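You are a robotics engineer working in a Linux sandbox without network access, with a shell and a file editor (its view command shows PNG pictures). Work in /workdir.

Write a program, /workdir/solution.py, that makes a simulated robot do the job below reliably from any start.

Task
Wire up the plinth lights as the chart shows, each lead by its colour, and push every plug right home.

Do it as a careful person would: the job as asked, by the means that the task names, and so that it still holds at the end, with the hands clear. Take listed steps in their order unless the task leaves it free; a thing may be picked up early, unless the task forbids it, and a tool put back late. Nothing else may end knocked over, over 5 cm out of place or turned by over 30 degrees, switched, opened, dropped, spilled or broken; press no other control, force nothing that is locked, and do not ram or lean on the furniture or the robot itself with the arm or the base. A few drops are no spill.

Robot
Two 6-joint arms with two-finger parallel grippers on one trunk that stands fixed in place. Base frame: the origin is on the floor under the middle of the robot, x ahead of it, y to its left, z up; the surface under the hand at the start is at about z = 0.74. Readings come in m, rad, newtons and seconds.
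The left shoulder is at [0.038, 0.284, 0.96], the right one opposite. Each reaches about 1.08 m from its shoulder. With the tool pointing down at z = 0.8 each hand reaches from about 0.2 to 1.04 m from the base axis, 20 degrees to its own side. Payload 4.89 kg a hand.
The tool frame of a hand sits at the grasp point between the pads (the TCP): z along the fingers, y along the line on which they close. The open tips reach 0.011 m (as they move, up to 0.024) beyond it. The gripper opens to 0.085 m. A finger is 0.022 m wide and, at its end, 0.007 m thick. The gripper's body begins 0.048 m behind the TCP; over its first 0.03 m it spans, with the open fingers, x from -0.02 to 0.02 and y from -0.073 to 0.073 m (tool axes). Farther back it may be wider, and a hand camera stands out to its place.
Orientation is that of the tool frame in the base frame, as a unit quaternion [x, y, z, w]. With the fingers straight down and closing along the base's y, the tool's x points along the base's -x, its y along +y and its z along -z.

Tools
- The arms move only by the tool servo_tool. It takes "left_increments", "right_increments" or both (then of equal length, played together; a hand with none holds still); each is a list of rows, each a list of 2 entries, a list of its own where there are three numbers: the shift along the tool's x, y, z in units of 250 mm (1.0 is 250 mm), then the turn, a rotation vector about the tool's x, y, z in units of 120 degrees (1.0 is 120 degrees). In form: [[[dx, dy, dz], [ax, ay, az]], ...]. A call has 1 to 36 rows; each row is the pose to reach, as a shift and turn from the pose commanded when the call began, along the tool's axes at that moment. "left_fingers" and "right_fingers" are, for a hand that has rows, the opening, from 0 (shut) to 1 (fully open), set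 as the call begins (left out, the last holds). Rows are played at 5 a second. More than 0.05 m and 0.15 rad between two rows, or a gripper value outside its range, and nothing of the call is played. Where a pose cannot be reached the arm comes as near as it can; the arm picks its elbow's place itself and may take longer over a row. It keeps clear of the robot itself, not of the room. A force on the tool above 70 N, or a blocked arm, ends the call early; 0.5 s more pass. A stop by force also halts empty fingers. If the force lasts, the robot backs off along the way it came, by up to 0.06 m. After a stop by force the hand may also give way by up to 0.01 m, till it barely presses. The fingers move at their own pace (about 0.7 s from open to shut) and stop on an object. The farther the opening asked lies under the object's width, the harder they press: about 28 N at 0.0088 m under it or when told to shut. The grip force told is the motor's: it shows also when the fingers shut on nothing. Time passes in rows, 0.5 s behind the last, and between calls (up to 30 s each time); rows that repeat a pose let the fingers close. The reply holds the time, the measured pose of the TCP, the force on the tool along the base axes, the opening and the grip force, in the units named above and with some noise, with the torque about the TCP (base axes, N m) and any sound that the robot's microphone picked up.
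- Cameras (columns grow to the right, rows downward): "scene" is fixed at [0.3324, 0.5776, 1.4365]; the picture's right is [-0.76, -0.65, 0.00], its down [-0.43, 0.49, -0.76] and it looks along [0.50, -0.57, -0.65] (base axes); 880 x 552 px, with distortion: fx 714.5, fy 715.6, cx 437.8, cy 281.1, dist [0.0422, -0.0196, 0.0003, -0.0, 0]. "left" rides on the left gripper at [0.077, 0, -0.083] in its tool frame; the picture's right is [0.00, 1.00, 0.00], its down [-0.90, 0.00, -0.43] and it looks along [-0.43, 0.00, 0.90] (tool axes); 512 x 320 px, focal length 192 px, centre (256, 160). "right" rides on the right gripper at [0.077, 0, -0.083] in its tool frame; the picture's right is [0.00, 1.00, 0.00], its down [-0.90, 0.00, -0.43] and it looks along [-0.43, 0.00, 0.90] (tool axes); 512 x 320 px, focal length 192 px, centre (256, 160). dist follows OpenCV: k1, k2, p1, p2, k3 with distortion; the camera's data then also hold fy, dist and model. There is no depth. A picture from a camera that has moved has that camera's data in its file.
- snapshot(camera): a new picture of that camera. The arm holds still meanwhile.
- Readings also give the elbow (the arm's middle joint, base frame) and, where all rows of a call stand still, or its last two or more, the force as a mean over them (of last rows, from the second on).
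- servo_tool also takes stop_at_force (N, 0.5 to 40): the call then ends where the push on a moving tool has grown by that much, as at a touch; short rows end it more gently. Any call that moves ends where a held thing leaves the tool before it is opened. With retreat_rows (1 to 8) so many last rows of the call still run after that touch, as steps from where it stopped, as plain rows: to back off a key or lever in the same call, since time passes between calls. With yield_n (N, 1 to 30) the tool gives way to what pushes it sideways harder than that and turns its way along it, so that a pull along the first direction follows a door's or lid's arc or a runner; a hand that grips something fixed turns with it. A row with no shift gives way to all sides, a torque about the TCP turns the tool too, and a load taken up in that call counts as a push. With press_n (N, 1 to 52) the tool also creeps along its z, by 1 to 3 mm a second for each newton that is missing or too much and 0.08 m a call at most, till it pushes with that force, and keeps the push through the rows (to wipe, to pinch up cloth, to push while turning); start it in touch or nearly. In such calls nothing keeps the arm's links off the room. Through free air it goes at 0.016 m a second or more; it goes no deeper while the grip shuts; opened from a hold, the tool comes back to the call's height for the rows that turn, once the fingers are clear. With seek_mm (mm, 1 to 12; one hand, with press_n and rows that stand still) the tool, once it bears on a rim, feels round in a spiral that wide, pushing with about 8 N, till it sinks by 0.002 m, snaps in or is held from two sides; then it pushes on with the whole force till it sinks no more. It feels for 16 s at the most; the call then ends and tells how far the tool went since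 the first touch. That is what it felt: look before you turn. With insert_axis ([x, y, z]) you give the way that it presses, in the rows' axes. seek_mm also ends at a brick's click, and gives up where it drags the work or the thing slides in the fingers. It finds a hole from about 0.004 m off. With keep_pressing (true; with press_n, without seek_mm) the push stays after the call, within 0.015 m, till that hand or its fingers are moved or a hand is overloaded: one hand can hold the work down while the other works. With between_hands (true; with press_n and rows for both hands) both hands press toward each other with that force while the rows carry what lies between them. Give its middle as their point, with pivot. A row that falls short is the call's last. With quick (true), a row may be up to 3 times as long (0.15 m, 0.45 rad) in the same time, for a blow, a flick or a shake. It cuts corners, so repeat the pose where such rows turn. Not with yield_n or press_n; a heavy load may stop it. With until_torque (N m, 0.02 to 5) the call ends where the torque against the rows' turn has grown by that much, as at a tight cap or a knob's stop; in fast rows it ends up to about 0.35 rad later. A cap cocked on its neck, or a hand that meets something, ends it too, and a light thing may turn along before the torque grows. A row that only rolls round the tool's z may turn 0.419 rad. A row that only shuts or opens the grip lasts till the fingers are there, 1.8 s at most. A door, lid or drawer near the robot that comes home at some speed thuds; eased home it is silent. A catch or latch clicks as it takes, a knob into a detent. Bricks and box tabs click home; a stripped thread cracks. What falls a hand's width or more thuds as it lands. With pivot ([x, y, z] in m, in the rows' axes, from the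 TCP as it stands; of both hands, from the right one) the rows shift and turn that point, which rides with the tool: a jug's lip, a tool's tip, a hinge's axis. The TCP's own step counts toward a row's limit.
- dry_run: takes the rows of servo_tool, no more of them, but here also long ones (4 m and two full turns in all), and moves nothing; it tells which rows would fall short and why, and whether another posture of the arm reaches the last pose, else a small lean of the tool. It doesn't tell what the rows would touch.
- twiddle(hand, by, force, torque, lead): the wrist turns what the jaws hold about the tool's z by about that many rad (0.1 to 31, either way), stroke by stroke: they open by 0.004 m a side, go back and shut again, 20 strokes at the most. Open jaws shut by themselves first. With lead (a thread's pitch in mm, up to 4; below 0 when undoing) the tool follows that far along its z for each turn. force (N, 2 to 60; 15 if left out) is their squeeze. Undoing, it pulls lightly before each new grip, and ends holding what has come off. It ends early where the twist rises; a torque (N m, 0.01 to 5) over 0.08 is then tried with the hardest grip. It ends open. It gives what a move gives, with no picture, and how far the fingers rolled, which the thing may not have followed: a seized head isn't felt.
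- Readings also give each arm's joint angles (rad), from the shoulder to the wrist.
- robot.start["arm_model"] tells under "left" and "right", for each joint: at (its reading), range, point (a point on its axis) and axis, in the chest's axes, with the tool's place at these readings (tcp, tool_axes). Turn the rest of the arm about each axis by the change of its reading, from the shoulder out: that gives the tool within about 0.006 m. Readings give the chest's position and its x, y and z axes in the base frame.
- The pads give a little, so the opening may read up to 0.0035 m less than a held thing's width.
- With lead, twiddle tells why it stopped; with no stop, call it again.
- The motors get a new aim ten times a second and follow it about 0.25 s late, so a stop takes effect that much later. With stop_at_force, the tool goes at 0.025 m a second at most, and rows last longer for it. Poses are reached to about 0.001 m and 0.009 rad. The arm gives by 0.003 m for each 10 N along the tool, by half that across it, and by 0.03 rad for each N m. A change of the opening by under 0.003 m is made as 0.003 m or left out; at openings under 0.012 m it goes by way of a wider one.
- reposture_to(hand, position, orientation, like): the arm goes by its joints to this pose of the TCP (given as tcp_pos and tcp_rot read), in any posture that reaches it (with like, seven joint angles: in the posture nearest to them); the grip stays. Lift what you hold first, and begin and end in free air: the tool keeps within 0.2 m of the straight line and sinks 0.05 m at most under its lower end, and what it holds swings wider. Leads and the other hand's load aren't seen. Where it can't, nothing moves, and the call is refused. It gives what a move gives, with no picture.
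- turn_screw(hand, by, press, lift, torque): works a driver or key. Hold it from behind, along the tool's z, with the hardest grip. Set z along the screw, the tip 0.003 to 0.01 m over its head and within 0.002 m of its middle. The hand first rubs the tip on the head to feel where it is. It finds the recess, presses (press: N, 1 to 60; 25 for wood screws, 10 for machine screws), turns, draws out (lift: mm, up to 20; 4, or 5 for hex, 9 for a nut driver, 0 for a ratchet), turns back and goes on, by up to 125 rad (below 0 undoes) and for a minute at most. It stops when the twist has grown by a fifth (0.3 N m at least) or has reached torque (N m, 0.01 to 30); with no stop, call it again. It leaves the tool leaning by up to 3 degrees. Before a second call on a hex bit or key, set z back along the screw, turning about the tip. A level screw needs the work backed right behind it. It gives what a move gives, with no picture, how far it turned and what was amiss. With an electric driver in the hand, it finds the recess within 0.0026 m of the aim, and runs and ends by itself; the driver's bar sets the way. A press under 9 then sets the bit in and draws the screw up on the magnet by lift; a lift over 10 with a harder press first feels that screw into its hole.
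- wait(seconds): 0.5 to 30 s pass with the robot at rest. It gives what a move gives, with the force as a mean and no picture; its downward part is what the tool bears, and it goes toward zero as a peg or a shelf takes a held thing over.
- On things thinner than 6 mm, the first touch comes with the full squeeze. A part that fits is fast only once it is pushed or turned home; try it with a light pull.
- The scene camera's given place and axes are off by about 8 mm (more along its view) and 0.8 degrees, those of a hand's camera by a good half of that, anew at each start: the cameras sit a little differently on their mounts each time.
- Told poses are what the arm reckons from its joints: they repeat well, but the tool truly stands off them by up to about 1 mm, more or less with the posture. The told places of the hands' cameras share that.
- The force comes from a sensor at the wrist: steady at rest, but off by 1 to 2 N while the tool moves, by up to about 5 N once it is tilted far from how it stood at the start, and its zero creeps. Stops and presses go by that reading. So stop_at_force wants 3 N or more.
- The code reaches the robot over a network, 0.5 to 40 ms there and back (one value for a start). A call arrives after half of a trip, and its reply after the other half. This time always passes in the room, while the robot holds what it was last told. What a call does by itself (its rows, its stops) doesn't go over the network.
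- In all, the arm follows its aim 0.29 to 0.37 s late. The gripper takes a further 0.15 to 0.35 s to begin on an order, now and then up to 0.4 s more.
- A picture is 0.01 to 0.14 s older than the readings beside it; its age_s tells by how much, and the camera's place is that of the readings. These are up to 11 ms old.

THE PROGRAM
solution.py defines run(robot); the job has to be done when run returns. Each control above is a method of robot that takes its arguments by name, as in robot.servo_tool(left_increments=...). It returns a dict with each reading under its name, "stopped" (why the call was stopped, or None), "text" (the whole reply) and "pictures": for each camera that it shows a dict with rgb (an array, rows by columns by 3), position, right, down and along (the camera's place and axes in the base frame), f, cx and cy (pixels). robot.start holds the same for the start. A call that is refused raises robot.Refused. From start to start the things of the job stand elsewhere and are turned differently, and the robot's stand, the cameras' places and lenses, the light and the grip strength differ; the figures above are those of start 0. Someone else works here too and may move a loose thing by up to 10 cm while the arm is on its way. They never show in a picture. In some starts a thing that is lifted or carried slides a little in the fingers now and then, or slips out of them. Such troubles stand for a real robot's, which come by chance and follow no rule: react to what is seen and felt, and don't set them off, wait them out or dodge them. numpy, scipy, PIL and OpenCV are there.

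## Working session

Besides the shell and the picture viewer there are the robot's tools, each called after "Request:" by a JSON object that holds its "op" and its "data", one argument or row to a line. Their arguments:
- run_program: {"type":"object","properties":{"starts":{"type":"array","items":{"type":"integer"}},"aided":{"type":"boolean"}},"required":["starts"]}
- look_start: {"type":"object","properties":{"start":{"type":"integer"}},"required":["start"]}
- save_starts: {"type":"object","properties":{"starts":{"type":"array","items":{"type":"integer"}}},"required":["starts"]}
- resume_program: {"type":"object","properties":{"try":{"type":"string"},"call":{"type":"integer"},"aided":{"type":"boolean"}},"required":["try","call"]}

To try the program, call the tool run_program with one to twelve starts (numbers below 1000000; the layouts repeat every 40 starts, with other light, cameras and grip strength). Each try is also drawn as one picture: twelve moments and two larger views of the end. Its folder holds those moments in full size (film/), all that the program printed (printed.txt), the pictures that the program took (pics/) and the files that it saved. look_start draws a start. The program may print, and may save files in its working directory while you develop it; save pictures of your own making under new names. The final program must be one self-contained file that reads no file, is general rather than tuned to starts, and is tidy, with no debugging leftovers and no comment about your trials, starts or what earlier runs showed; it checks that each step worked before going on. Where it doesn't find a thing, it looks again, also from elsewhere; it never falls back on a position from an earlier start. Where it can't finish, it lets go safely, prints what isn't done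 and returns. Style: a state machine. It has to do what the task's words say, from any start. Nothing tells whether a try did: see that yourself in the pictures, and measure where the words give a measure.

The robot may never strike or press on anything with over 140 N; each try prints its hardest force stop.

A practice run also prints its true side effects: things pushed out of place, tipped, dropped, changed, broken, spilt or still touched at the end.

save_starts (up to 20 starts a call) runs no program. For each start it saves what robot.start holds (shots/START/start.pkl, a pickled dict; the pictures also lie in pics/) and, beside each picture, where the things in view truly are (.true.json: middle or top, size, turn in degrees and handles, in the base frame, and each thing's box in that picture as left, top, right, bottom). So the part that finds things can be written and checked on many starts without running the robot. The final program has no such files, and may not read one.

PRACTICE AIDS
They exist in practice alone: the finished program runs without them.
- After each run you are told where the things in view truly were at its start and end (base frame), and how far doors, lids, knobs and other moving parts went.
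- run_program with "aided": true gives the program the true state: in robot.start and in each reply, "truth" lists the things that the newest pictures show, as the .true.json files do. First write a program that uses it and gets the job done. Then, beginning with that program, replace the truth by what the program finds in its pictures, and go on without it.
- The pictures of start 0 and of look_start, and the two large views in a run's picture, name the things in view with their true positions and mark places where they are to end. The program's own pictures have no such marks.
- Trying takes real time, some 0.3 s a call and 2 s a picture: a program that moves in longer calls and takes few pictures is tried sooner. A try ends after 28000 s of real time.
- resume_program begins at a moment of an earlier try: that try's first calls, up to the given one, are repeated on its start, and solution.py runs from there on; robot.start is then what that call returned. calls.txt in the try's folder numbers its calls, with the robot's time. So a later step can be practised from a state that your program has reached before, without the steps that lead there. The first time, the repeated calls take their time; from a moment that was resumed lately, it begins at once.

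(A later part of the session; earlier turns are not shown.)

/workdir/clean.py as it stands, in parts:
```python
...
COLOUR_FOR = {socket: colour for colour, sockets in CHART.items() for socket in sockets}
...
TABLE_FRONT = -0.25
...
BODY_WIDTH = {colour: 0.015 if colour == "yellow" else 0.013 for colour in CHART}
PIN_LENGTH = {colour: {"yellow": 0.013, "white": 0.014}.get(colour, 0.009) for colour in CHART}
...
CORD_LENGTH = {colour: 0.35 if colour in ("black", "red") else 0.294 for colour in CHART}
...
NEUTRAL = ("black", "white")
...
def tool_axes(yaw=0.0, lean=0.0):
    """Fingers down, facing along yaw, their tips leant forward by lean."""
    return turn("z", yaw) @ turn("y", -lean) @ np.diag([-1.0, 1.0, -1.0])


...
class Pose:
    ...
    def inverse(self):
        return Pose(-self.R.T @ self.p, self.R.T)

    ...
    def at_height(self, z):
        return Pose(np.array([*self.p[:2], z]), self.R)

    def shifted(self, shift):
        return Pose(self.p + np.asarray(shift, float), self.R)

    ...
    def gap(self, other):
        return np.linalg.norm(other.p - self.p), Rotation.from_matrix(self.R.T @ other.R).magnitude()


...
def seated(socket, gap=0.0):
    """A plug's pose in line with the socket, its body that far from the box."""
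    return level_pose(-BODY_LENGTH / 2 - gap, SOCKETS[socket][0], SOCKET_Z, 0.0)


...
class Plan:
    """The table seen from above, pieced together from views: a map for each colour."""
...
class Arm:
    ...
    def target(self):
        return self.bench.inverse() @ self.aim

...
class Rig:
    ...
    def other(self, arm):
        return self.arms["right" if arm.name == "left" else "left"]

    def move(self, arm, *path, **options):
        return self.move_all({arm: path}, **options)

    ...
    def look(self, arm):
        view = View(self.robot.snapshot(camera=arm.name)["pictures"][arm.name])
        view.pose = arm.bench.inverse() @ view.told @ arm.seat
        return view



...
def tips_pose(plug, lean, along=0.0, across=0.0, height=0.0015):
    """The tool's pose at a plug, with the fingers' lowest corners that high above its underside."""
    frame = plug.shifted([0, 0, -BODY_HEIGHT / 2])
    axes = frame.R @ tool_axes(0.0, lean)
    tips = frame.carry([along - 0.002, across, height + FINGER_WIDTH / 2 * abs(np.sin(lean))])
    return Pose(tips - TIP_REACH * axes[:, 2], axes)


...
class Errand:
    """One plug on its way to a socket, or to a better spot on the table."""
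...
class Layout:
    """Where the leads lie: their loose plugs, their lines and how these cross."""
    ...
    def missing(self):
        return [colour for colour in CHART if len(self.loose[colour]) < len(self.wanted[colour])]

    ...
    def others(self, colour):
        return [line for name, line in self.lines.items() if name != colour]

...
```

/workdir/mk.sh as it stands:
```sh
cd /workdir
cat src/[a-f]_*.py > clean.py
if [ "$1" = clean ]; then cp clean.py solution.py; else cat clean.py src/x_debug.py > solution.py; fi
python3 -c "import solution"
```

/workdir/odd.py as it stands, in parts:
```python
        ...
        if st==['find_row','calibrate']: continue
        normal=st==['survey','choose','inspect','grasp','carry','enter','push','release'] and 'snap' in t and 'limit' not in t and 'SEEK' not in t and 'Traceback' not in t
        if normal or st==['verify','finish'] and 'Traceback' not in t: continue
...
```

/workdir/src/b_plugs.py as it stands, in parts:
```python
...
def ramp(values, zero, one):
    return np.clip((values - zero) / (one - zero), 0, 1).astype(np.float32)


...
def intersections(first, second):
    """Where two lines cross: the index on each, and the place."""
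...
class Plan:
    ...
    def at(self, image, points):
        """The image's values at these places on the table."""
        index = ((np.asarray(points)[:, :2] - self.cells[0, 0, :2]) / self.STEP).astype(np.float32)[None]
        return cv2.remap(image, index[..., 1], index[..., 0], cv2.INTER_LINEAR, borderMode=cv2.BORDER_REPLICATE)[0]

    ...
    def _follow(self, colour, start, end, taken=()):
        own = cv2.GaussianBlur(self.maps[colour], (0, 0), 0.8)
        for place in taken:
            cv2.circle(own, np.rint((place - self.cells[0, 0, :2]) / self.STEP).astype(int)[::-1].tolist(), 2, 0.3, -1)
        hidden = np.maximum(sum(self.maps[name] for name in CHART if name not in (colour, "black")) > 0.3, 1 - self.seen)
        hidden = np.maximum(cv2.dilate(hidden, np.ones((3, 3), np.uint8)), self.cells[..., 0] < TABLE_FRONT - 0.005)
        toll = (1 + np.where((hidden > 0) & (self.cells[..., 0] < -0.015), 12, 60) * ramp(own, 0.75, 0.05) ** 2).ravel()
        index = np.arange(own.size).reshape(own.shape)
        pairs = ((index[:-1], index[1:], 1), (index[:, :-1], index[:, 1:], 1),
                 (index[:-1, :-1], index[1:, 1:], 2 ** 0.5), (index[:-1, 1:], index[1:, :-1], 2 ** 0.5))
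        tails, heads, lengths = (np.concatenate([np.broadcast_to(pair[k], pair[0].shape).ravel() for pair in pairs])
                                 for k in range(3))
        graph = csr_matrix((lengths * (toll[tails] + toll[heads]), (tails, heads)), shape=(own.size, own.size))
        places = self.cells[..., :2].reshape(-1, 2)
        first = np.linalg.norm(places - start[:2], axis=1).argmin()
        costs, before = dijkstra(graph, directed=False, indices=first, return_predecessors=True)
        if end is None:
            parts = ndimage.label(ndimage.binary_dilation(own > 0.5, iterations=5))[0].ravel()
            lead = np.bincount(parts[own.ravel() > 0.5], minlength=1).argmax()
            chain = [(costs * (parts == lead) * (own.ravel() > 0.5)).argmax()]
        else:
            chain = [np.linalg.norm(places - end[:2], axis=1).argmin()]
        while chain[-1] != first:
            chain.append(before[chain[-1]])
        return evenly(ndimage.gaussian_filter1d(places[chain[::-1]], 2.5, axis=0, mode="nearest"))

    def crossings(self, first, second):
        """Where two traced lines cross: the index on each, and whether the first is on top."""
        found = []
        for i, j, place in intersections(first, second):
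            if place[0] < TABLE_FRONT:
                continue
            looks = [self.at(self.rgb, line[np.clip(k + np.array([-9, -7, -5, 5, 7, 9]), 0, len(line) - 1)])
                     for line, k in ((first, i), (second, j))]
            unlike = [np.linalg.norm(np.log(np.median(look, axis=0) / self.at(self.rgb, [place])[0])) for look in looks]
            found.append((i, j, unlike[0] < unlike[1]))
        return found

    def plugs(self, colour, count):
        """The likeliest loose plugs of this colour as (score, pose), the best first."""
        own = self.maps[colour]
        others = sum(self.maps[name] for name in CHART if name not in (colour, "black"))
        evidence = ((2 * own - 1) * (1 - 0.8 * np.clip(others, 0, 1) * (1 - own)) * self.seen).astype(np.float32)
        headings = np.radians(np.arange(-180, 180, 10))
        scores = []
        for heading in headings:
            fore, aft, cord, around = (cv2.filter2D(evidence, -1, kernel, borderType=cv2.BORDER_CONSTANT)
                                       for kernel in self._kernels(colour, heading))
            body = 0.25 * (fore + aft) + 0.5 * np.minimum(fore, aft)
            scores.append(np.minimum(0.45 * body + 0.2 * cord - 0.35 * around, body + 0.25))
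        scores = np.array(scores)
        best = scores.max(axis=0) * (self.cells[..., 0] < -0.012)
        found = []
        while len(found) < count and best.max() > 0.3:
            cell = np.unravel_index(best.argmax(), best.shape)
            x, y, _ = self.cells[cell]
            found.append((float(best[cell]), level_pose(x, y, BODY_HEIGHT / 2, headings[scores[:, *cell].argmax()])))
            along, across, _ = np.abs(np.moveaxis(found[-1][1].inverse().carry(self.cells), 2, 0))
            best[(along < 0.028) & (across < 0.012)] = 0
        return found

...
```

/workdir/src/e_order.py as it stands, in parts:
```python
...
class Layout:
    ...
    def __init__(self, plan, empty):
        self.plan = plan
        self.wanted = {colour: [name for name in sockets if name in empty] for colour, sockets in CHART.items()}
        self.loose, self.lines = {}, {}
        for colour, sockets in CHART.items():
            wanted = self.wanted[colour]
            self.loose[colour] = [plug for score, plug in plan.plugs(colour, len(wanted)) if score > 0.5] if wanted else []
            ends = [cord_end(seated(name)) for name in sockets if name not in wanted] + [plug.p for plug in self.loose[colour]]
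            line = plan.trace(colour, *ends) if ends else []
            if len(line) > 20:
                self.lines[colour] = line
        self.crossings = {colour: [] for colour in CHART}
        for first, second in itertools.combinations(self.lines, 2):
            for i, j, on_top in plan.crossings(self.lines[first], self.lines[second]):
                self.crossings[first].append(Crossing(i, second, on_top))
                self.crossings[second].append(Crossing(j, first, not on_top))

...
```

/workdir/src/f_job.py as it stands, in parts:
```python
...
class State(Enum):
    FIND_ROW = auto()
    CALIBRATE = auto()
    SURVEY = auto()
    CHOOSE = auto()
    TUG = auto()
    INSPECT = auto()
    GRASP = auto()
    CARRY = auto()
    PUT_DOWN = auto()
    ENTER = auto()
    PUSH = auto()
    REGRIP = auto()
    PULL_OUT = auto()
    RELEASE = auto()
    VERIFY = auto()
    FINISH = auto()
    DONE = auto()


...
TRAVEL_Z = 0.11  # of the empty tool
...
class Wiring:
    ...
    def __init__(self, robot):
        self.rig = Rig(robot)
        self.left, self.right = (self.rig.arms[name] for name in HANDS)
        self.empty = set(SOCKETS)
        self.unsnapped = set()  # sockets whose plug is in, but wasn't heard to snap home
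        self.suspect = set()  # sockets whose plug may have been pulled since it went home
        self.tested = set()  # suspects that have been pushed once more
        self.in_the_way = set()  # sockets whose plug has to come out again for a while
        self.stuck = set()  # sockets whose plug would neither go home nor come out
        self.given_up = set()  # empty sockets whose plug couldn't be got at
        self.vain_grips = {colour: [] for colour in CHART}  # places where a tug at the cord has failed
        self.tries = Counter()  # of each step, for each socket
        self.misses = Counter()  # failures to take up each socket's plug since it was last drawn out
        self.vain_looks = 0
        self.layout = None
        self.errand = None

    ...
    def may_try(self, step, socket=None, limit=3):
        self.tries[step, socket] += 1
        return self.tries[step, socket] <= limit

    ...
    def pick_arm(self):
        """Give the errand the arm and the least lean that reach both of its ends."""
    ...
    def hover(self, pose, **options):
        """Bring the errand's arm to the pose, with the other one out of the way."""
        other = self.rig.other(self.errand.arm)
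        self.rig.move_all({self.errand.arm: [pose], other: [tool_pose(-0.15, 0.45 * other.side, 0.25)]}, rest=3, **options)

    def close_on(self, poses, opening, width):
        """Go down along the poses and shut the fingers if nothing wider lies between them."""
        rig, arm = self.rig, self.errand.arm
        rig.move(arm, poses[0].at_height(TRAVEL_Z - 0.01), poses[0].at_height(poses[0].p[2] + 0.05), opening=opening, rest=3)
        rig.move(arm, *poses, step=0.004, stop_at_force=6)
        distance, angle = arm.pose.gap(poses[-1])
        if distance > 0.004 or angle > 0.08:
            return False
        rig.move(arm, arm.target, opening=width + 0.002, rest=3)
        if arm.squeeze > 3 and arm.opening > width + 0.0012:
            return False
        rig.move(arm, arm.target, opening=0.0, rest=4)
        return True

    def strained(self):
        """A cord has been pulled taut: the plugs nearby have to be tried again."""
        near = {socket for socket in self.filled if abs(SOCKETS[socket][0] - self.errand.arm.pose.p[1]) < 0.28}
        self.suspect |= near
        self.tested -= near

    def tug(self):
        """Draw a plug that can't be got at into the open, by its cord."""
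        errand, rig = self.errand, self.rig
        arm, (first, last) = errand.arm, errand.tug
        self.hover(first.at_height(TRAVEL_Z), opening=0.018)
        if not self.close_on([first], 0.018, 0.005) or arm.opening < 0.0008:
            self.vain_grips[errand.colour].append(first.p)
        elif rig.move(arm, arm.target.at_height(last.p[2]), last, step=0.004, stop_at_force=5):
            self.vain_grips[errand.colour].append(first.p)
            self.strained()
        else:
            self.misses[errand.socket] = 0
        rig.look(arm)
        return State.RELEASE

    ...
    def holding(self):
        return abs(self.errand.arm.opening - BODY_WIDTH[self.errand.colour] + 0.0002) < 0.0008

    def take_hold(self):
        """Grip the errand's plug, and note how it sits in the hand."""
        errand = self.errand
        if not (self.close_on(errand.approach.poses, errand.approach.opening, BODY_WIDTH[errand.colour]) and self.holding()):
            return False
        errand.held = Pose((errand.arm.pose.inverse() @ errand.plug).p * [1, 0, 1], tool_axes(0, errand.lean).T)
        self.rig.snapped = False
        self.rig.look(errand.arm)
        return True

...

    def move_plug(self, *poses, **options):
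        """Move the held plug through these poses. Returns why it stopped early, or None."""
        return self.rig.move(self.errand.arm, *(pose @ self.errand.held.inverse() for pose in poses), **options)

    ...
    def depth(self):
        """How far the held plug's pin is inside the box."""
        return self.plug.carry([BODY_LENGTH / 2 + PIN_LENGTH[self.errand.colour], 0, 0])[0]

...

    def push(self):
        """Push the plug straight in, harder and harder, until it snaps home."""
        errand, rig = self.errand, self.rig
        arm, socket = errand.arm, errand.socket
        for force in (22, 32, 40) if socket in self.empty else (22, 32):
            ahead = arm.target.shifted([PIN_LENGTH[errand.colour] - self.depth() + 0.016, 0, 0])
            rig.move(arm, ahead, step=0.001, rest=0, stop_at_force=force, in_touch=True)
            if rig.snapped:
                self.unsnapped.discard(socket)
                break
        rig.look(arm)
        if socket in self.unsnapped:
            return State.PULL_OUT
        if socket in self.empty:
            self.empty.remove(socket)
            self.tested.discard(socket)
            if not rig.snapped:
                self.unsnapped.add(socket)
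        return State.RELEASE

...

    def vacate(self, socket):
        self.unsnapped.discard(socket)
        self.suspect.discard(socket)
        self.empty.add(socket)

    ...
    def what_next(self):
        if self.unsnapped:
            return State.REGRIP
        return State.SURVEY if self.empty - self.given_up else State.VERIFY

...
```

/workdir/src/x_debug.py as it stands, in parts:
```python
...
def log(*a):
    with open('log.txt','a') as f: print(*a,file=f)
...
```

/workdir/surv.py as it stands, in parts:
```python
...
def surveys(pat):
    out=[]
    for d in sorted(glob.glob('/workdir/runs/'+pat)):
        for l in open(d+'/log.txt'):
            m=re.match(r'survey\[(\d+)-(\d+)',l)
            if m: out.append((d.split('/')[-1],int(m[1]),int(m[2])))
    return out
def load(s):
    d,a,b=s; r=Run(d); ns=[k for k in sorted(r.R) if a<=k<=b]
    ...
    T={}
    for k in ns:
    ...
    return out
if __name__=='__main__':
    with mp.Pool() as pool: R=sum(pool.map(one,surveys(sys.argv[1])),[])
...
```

View /workdir/v/a.png

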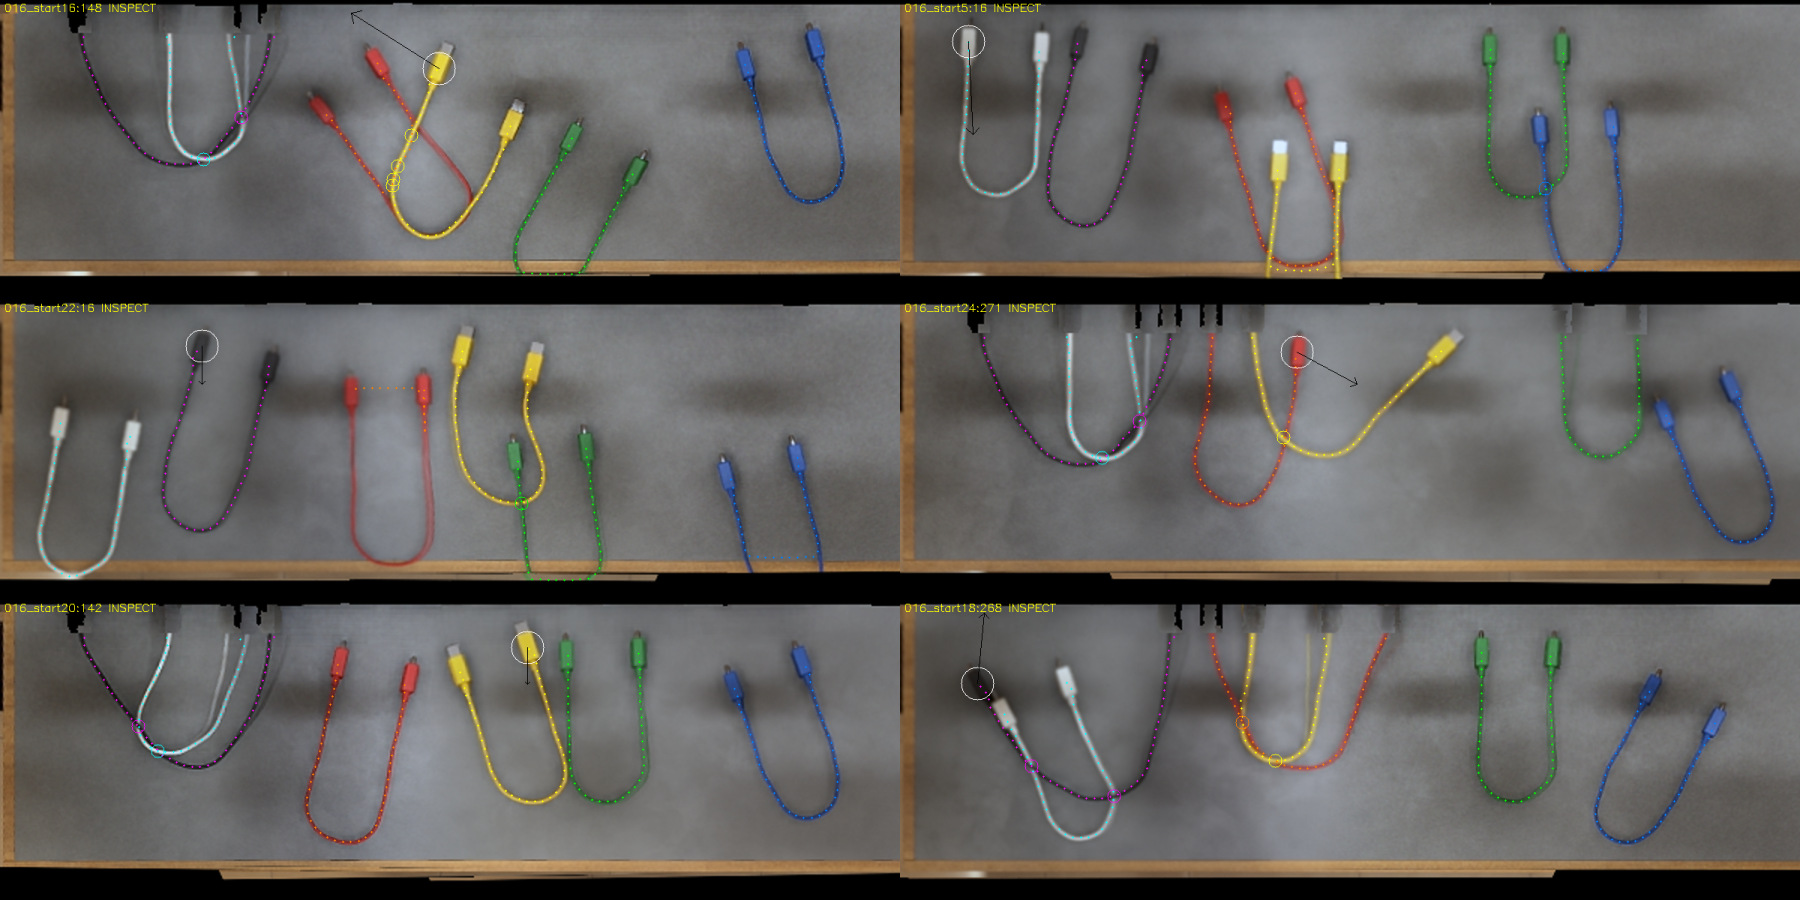

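```bash
cd /workdir && cat > trc.py <<'EOF'
from surv import *
def one(s):
    r,views,empty,T=load(s)
    L=S.Layout(S.Plan(views,(-0.3,0.0),(-0.5,0.4),[k for k in S.SOCKETS if k not in empty]),empty); out=[]
    for c in S.CHART:
        if c in L.missing(): out.append((s,c,None,0)); continue
        l=L.lines.get(c,[]); exp=S.CORD_LENGTH[c]+0.023*len(L.wanted[c])
        out.append((s,c,len(l)*S.LINK/exp,l[:,0].min() if len(l) else 0))
    return out
if __name__=='__main__':
    with mp.Pool() as pool: R=sum(pool.map(one,surveys(sys.argv[1])[::int(sys.argv[2])]),[])
    for c in S.CHART: print(c,np.percentile([x[2] for x in R if x[1]==c and x[2] is not None],[0,2,10,50,90,98,100]).round(2))
    B=[x for x in R if x[2] is None or not((0.84 if x[3]>-0.245 else 0.5)<x[2]<1.15)]
    print(len(B),'of',len(R),' '.join(f"{x[0][0][1:].replace('_start','/')}:{x[0][1]}{x[1][:3]}={x[2] and round(x[2],2)}" for x in B)[:1500])
EOF
sh mk.sh; time python3 trc.py '01[56]*' 3
```

```text
black [0.9  0.95 0.98 0.99 1.   1.01 1.02]
white [0.57 0.78 0.99 0.99 1.01 1.02 1.02]
yellow [0.47 0.74 0.93 0.99 1.   1.01 1.02]
red [0.4  0.48 0.98 0.99 1.01 1.01 1.02]
blue [0.74 0.75 0.84 0.99 1.01 1.01 1.01]
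green [0.71 0.8  0.94 0.99 1.01 1.01 1.01]
13 of 714 15/10:286red=None 15/10:410red=0.63 15/10:489red=0.63 15/4:335yel=0.47 15/4:335gre=0.71 15/6:402whi=0.57 16/16:51red=0.64 16/16:148red=0.65 16/20:378blu=None 16/22:16red=0.4 16/22:96red=0.41 16/22:189red=0.4 16/5:197red=None
real	3m1.988s
user	5m54.740s
sys	0m1.343s
```

```bash
cd /workdir && python3 - <<'EOF'
def sub(f,a,b,n=1):
    s=open(f).read(); assert s.count(a)>=1,(f,a); open(f,'w').write(s.replace(a,b,n))
B='src/b_plugs.py'
sub(B,"        own = cv2.GaussianBlur(self.maps[colour], (0, 0), 0.8)\n","        own = cv2.GaussianBlur(self.maps[colour], (0, 0), 0.8) * (1 if colour in NEUTRAL else 2)\n")
EOF
sh mk.sh; python3 t9.py 016_start16:148 016_start22:16 015_start10:410 015_start4:335 015_start6:402 016_start20:378 016_start5:197 015_start10:236| cut -c1-100
```

```text
016_start16:148 INSPECT ('yellow', None, 'right') [] 3.4
016_start22:16 INSPECT ('black', None, 'left') [] 4.8
015_start10:410 INSPECT ('green', 'PLINTH 2 OUT', 'right') [] 2.1
015_start4:335 INSPECT ('blue', 'PLINTH 2 IN', 'right') [] 2.2
015_start6:402 INSPECT ('white', 'DIMMER OUT', 'left') [] 1.5
016_start20:378 TUG ('blue', 'PLINTH 1 OUT', 'right') ['blue'] 1.9
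016_start5:197 TUG ('red', 'CONTROLLER LIGHT', 'left') ['red'] 3.6
015_start10:236 TUG ('red', 'PLINTH 1 IN', 'left') ['red'] 3.4
```

View /workdir/v/a.png

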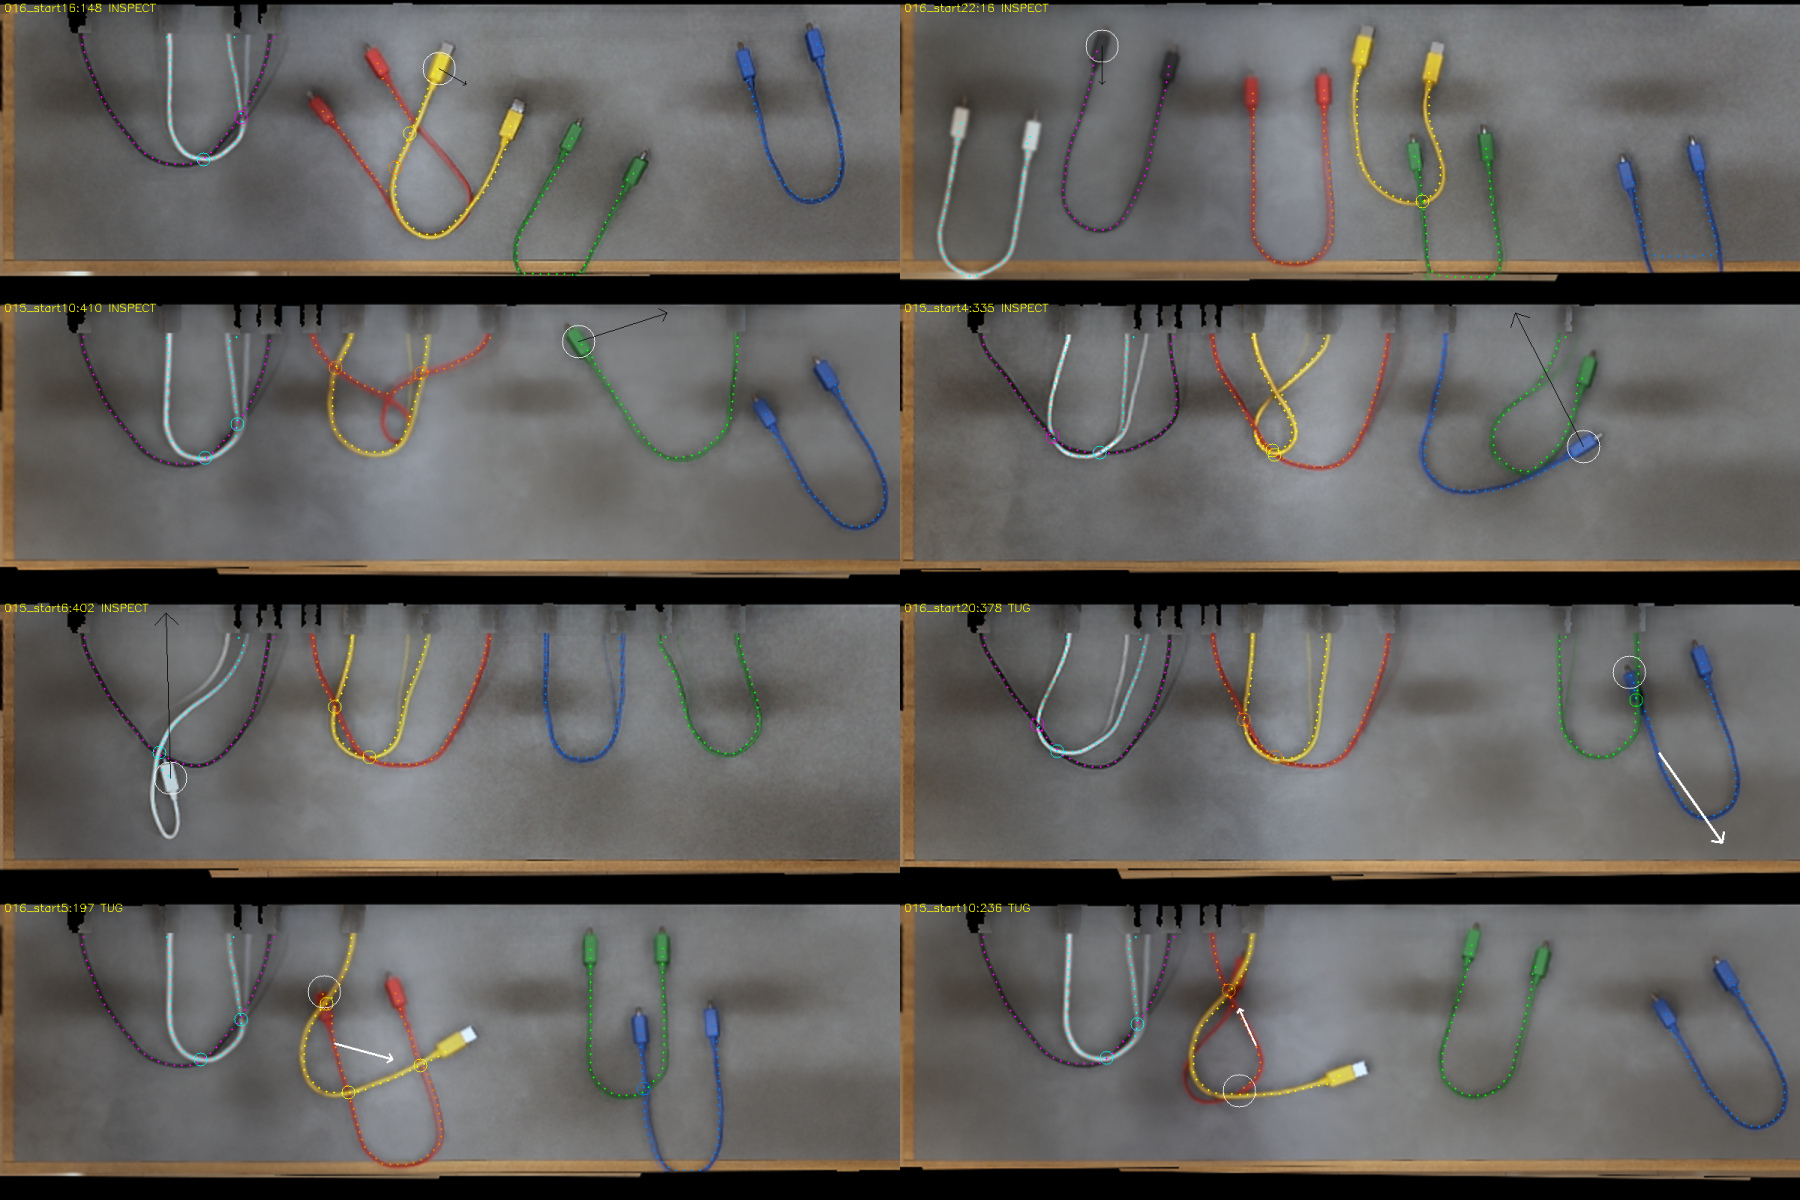

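```bash
cd /workdir && python3 - <<'EOF'
def sub(f,a,b,n=1):
    s=open(f).read(); assert s.count(a)>=1,(f,a); open(f,'w').write(s.replace(a,b,n))
B='src/b_plugs.py'; E='src/e_order.py'
sub(B,"12, 60) * ramp(own, 0.75, 0.05) ** 2).ravel()","12, 60) * ramp(own, 0.75, 0.05) ** 2\n                + ramp(own, 2, 0)).ravel()")
s=open(B).read()
a=s.index("    def crossings(self"); b=s.index("    def plugs(self")
s=s[:a]+'''    def crossings(self, lines, first, second):
        """Where the lines of two leads cross: the index on each, and whether the first is on top."""
        def unlike(colour, index, place):
            near = lines[colour][np.clip(index + np.array([-9, -7, -5, 5, 7, 9]), 0, len(lines[colour]) - 1)]
            hidden = np.sum(self.at(self.maps[colour], near) < 0.2) >= 3
            return hidden + np.linalg.norm(np.log(np.median(self.at(self.rgb, near), axis=0) / self.at(self.rgb, [place])[0]))

        return [(i, j, unlike(first, i, place) < unlike(second, j, place))
                for i, j, place in intersections(lines[first], lines[second]) if place[0] > TABLE_FRONT]

'''+s[b:]
open(B,'w').write(s)
sub(E,"plan.crossings(self.lines[first], self.lines[second])","plan.crossings(self.lines, first, second)")
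EOF
sh mk.sh; python3 t9.py 016_start16:148 015_start2:16 015_start9:16 016_start19:16 | cut -c1-100; sh mkres.sh
```

```text
016_start16:148 INSPECT ('yellow', 'CONTROLLER SENSE', 'left') [] 3.4
015_start2:16 INSPECT ('yellow', None, 'right') [] 4.8
015_start9:16 INSPECT ('white', 'CONTROLLER DIM', 'left') [] 4.9
016_start19:16 INSPECT ('white', 'CONTROLLER DIM', 'left') [] 4.9
```

Request:
{"op": "resume_program", "data": {
  "try": "016_start16",
  "call": 557,
  "aided": true
}}

```text
start 16: the program ran to its end; ended at 1037 s after 22 calls; force stops 0; side effects: none; picture: runs/017_start16/film.png
truly, at the start (base frame, m): black lead middle [0.693, 0.201, 0.743]; black plug middle [0.791, 0.256, 0.746], turned -79.0 degrees; black plug middle [0.805, 0.185, 0.746], turned -79.0 degrees; white lead middle [0.724, 0.309, 0.743]; white plug middle [0.787, 0.389, 0.746], turned -59.0 degrees; white plug middle [0.824, 0.327, 0.746], turned -59.0 degrees; yellow lead middle [0.726, 0.014, 0.745]; yellow plug middle [0.839, 0.009, 0.747], turned -112.0 degrees; yellow plug middle [0.782, -0.063, 0.746], turned -112.0 degrees; red lead middle [0.732, 0.037, 0.743]; red plug middle [0.795, 0.127, 0.746], turned -51.0 degrees; red plug middle [0.842, 0.072, 0.746], turned -58.0 degrees; blue lead middle [0.761, -0.356, 0.743]; blue plug middle [0.841, -0.296, 0.746], turned -74.0 degrees; blue plug middle [0.861, -0.366, 0.746], turned -74.0 degrees; green lead middle [0.669, -0.111, 0.743]
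truly, at the end (base frame, m): black lead middle [0.795, 0.27, 0.757]; black plug middle [0.892, 0.365, 0.774], turned -89.0 degrees; black plug middle [0.892, 0.174, 0.774], turned -90.0 degrees; white lead middle [0.801, 0.245, 0.76]; white plug middle [0.894, 0.283, 0.774], turned -90.0 degrees; white plug middle [0.894, 0.212, 0.774], turned -90.0 degrees; yellow lead middle [0.836, 0.108, 0.762]; yellow plug middle [0.894, 0.098, 0.774], turned -90.0 degrees; yellow plug middle [0.894, 0.029, 0.774], turned -90.0 degrees; red lead middle [0.794, 0.049, 0.758]; red plug middle [0.892, 0.136, 0.774], turned -90.0 degrees; red plug middle [0.892, -0.044, 0.774], turned -90.0 degrees; blue lead middle [0.803, -0.147, 0.76]; blue plug middle [0.892, -0.096, 0.774], turned -90.0 degrees; blue plug middle [0.892, -0.166, 0.774], turned -90.0 degrees; green lead middle [0.805, -0.235, 0.759]
```

```bash
cd /workdir && python3 - <<'EOF'
def sub(f,a,b,n=1):
    s=open(f).read(); assert s.count(a)>=1,(f,a); open(f,'w').write(s.replace(a,b,n))
F='src/f_job.py'; X='src/x_debug.py'
s=open(F).read()
def cut(a,b,new):
    global s
    i=s.index(a); j=s.index(b,i); s=s[:i]+new+s[j:]
cut("    def close_on(self","    def strained(self",'''    def descend(self, poses, opening):
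        """Go down to the first pose and on through the others. Returns whether the way was free."""
        rig, arm = self.rig, self.errand.arm
        rig.move(arm, poses[0].at_height(TRAVEL_Z - 0.01), poses[0].at_height(poses[0].p[2] + 0.05), opening=opening, rest=3)
        rig.move(arm, *poses, step=0.004, stop_at_force=6)
        distance, angle = arm.pose.gap(poses[-1])
        return distance < 0.004 and angle < 0.08

    def shut(self, width):
        """Shut the fingers, unless something wider than this lies between them."""
        rig, arm = self.rig, self.errand.arm
        rig.move(arm, arm.target, opening=width + 0.002, rest=3)
        if arm.squeeze > 3 and arm.opening > width + 0.0012:
            return False
        rig.move(arm, arm.target, opening=0.0, rest=4)
        return True

''')
s=s.replace("if not self.close_on([first], 0.018, 0.005) or arm.opening < 0.0008:","if not (self.descend([first], 0.018) and self.shut(0.005) and arm.opening > 0.0008):")
cut("    def take_hold(self","    def move_plug(self",'''    def take_hold(self, plug):
        """Grip the plug that lies at this pose between the fingers, and note how it sits in the hand."""
        errand = self.errand
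        if not (self.shut(BODY_WIDTH[errand.colour]) and self.holding()):
            return False
        errand.held = Pose((errand.arm.pose.inverse() @ plug).p * [1, 0, 1], tool_axes(0, errand.lean).T)
        self.rig.snapped = False
        self.rig.look(errand.arm)
        return True

    def grasp(self):
        """Go down round the plug and grip it."""
        approach = self.errand.approach
        gripped = self.descend(approach.poses, approach.opening) and self.take_hold(self.errand.plug)
        return State.CARRY if gripped else State.RELEASE

''')
cut("    def push(self","    def vacate(self",'''    def push_with(self, *forces):
        """Push the held plug straight in with one force after the other. Returns whether it snapped home."""
        errand, rig = self.errand, self.rig
        for force in forces:
            ahead = errand.arm.target.shifted([PIN_LENGTH[errand.colour] - self.depth() + 0.016, 0, 0])
            rig.move(errand.arm, ahead, step=0.001, rest=0, stop_at_force=force, in_touch=True)
            if rig.snapped:
                break
        rig.look(errand.arm)
        return rig.snapped

    def push(self):
        """Push the plug in until it snaps, then take a new hold of it, square to its socket."""
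        errand, rig = self.errand, self.rig
        arm, socket = errand.arm, errand.socket
        self.empty.remove(socket)
        self.pressed.discard(socket)
        if not self.push_with(22, 32, 40):
            self.unsnapped.add(socket)
        rig.move(arm, arm.pose, opening=BODY_WIDTH[errand.colour] + 0.008, rest=4)
        blocked = rig.move(arm, tips_pose(seated(socket), errand.lean, -0.005), step=0.002, stop_at_force=6)
        if not blocked and self.take_hold(seated(socket)):
            return State.PRESS_HOME
        self.suspect.add(socket)
        return State.RELEASE

    def press_home(self):
        """Push once more: a plug that went in askew, or has been pulled, stands a little short."""
        socket = self.errand.socket
        if self.push_with(*((24, 32) if socket in self.unsnapped else (24,))):
            self.unsnapped.discard(socket)
        return State.PULL_OUT if socket in self.unsnapped else State.RELEASE

    def regrip(self):
        """Go back to a plug that is in its socket: to press it home, or to draw it out."""
        socket = min(self.unsnapped or self.in_the_way or self.suspect)
        then = State.PULL_OUT if socket in self.in_the_way else State.PRESS_HOME
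        self.in_the_way.discard(socket)
        self.errand = errand = Errand(COLOUR_FOR[socket], socket, seated(socket))
        if not (self.may_try(State.REGRIP, socket, limit=6) and self.pick_arm()):
            if socket in self.unsnapped:
                self.unsnapped.remove(socket)
                self.stuck.add(socket)
            self.suspect.discard(socket)
            self.pressed.add(socket)
            return self.what_next()
        pose = tips_pose(errand.plug, errand.lean, (-0.006, -0.003, -0.009)[(self.tries[State.REGRIP, socket] - 1) % 3])
        opening = BODY_WIDTH[errand.colour] + 0.008
        self.hover(pose.at_height(TRAVEL_Z + 0.01), opening=opening)
        if self.descend([pose], opening) and self.take_hold(errand.plug):
            self.suspect.discard(socket)
            self.pressed.add(socket)
            return then
        if errand.arm.opening < 0.009:
            self.vacate(socket)
        return State.RELEASE

''')
s=s.replace("self.tested","self.pressed").replace("    PUSH = auto()\n","    PUSH = auto()\n    PRESS_HOME = auto()\n").replace("# suspects that have been pushed once more","# suspects that have since been pressed home")
open(F,'w').write(s)
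sub('odd.py',"'push','release']","'push','press_home','release']")
EOF
sh mk.sh; grep -n "close_on" src/*.py
```

```text
(no output)
```

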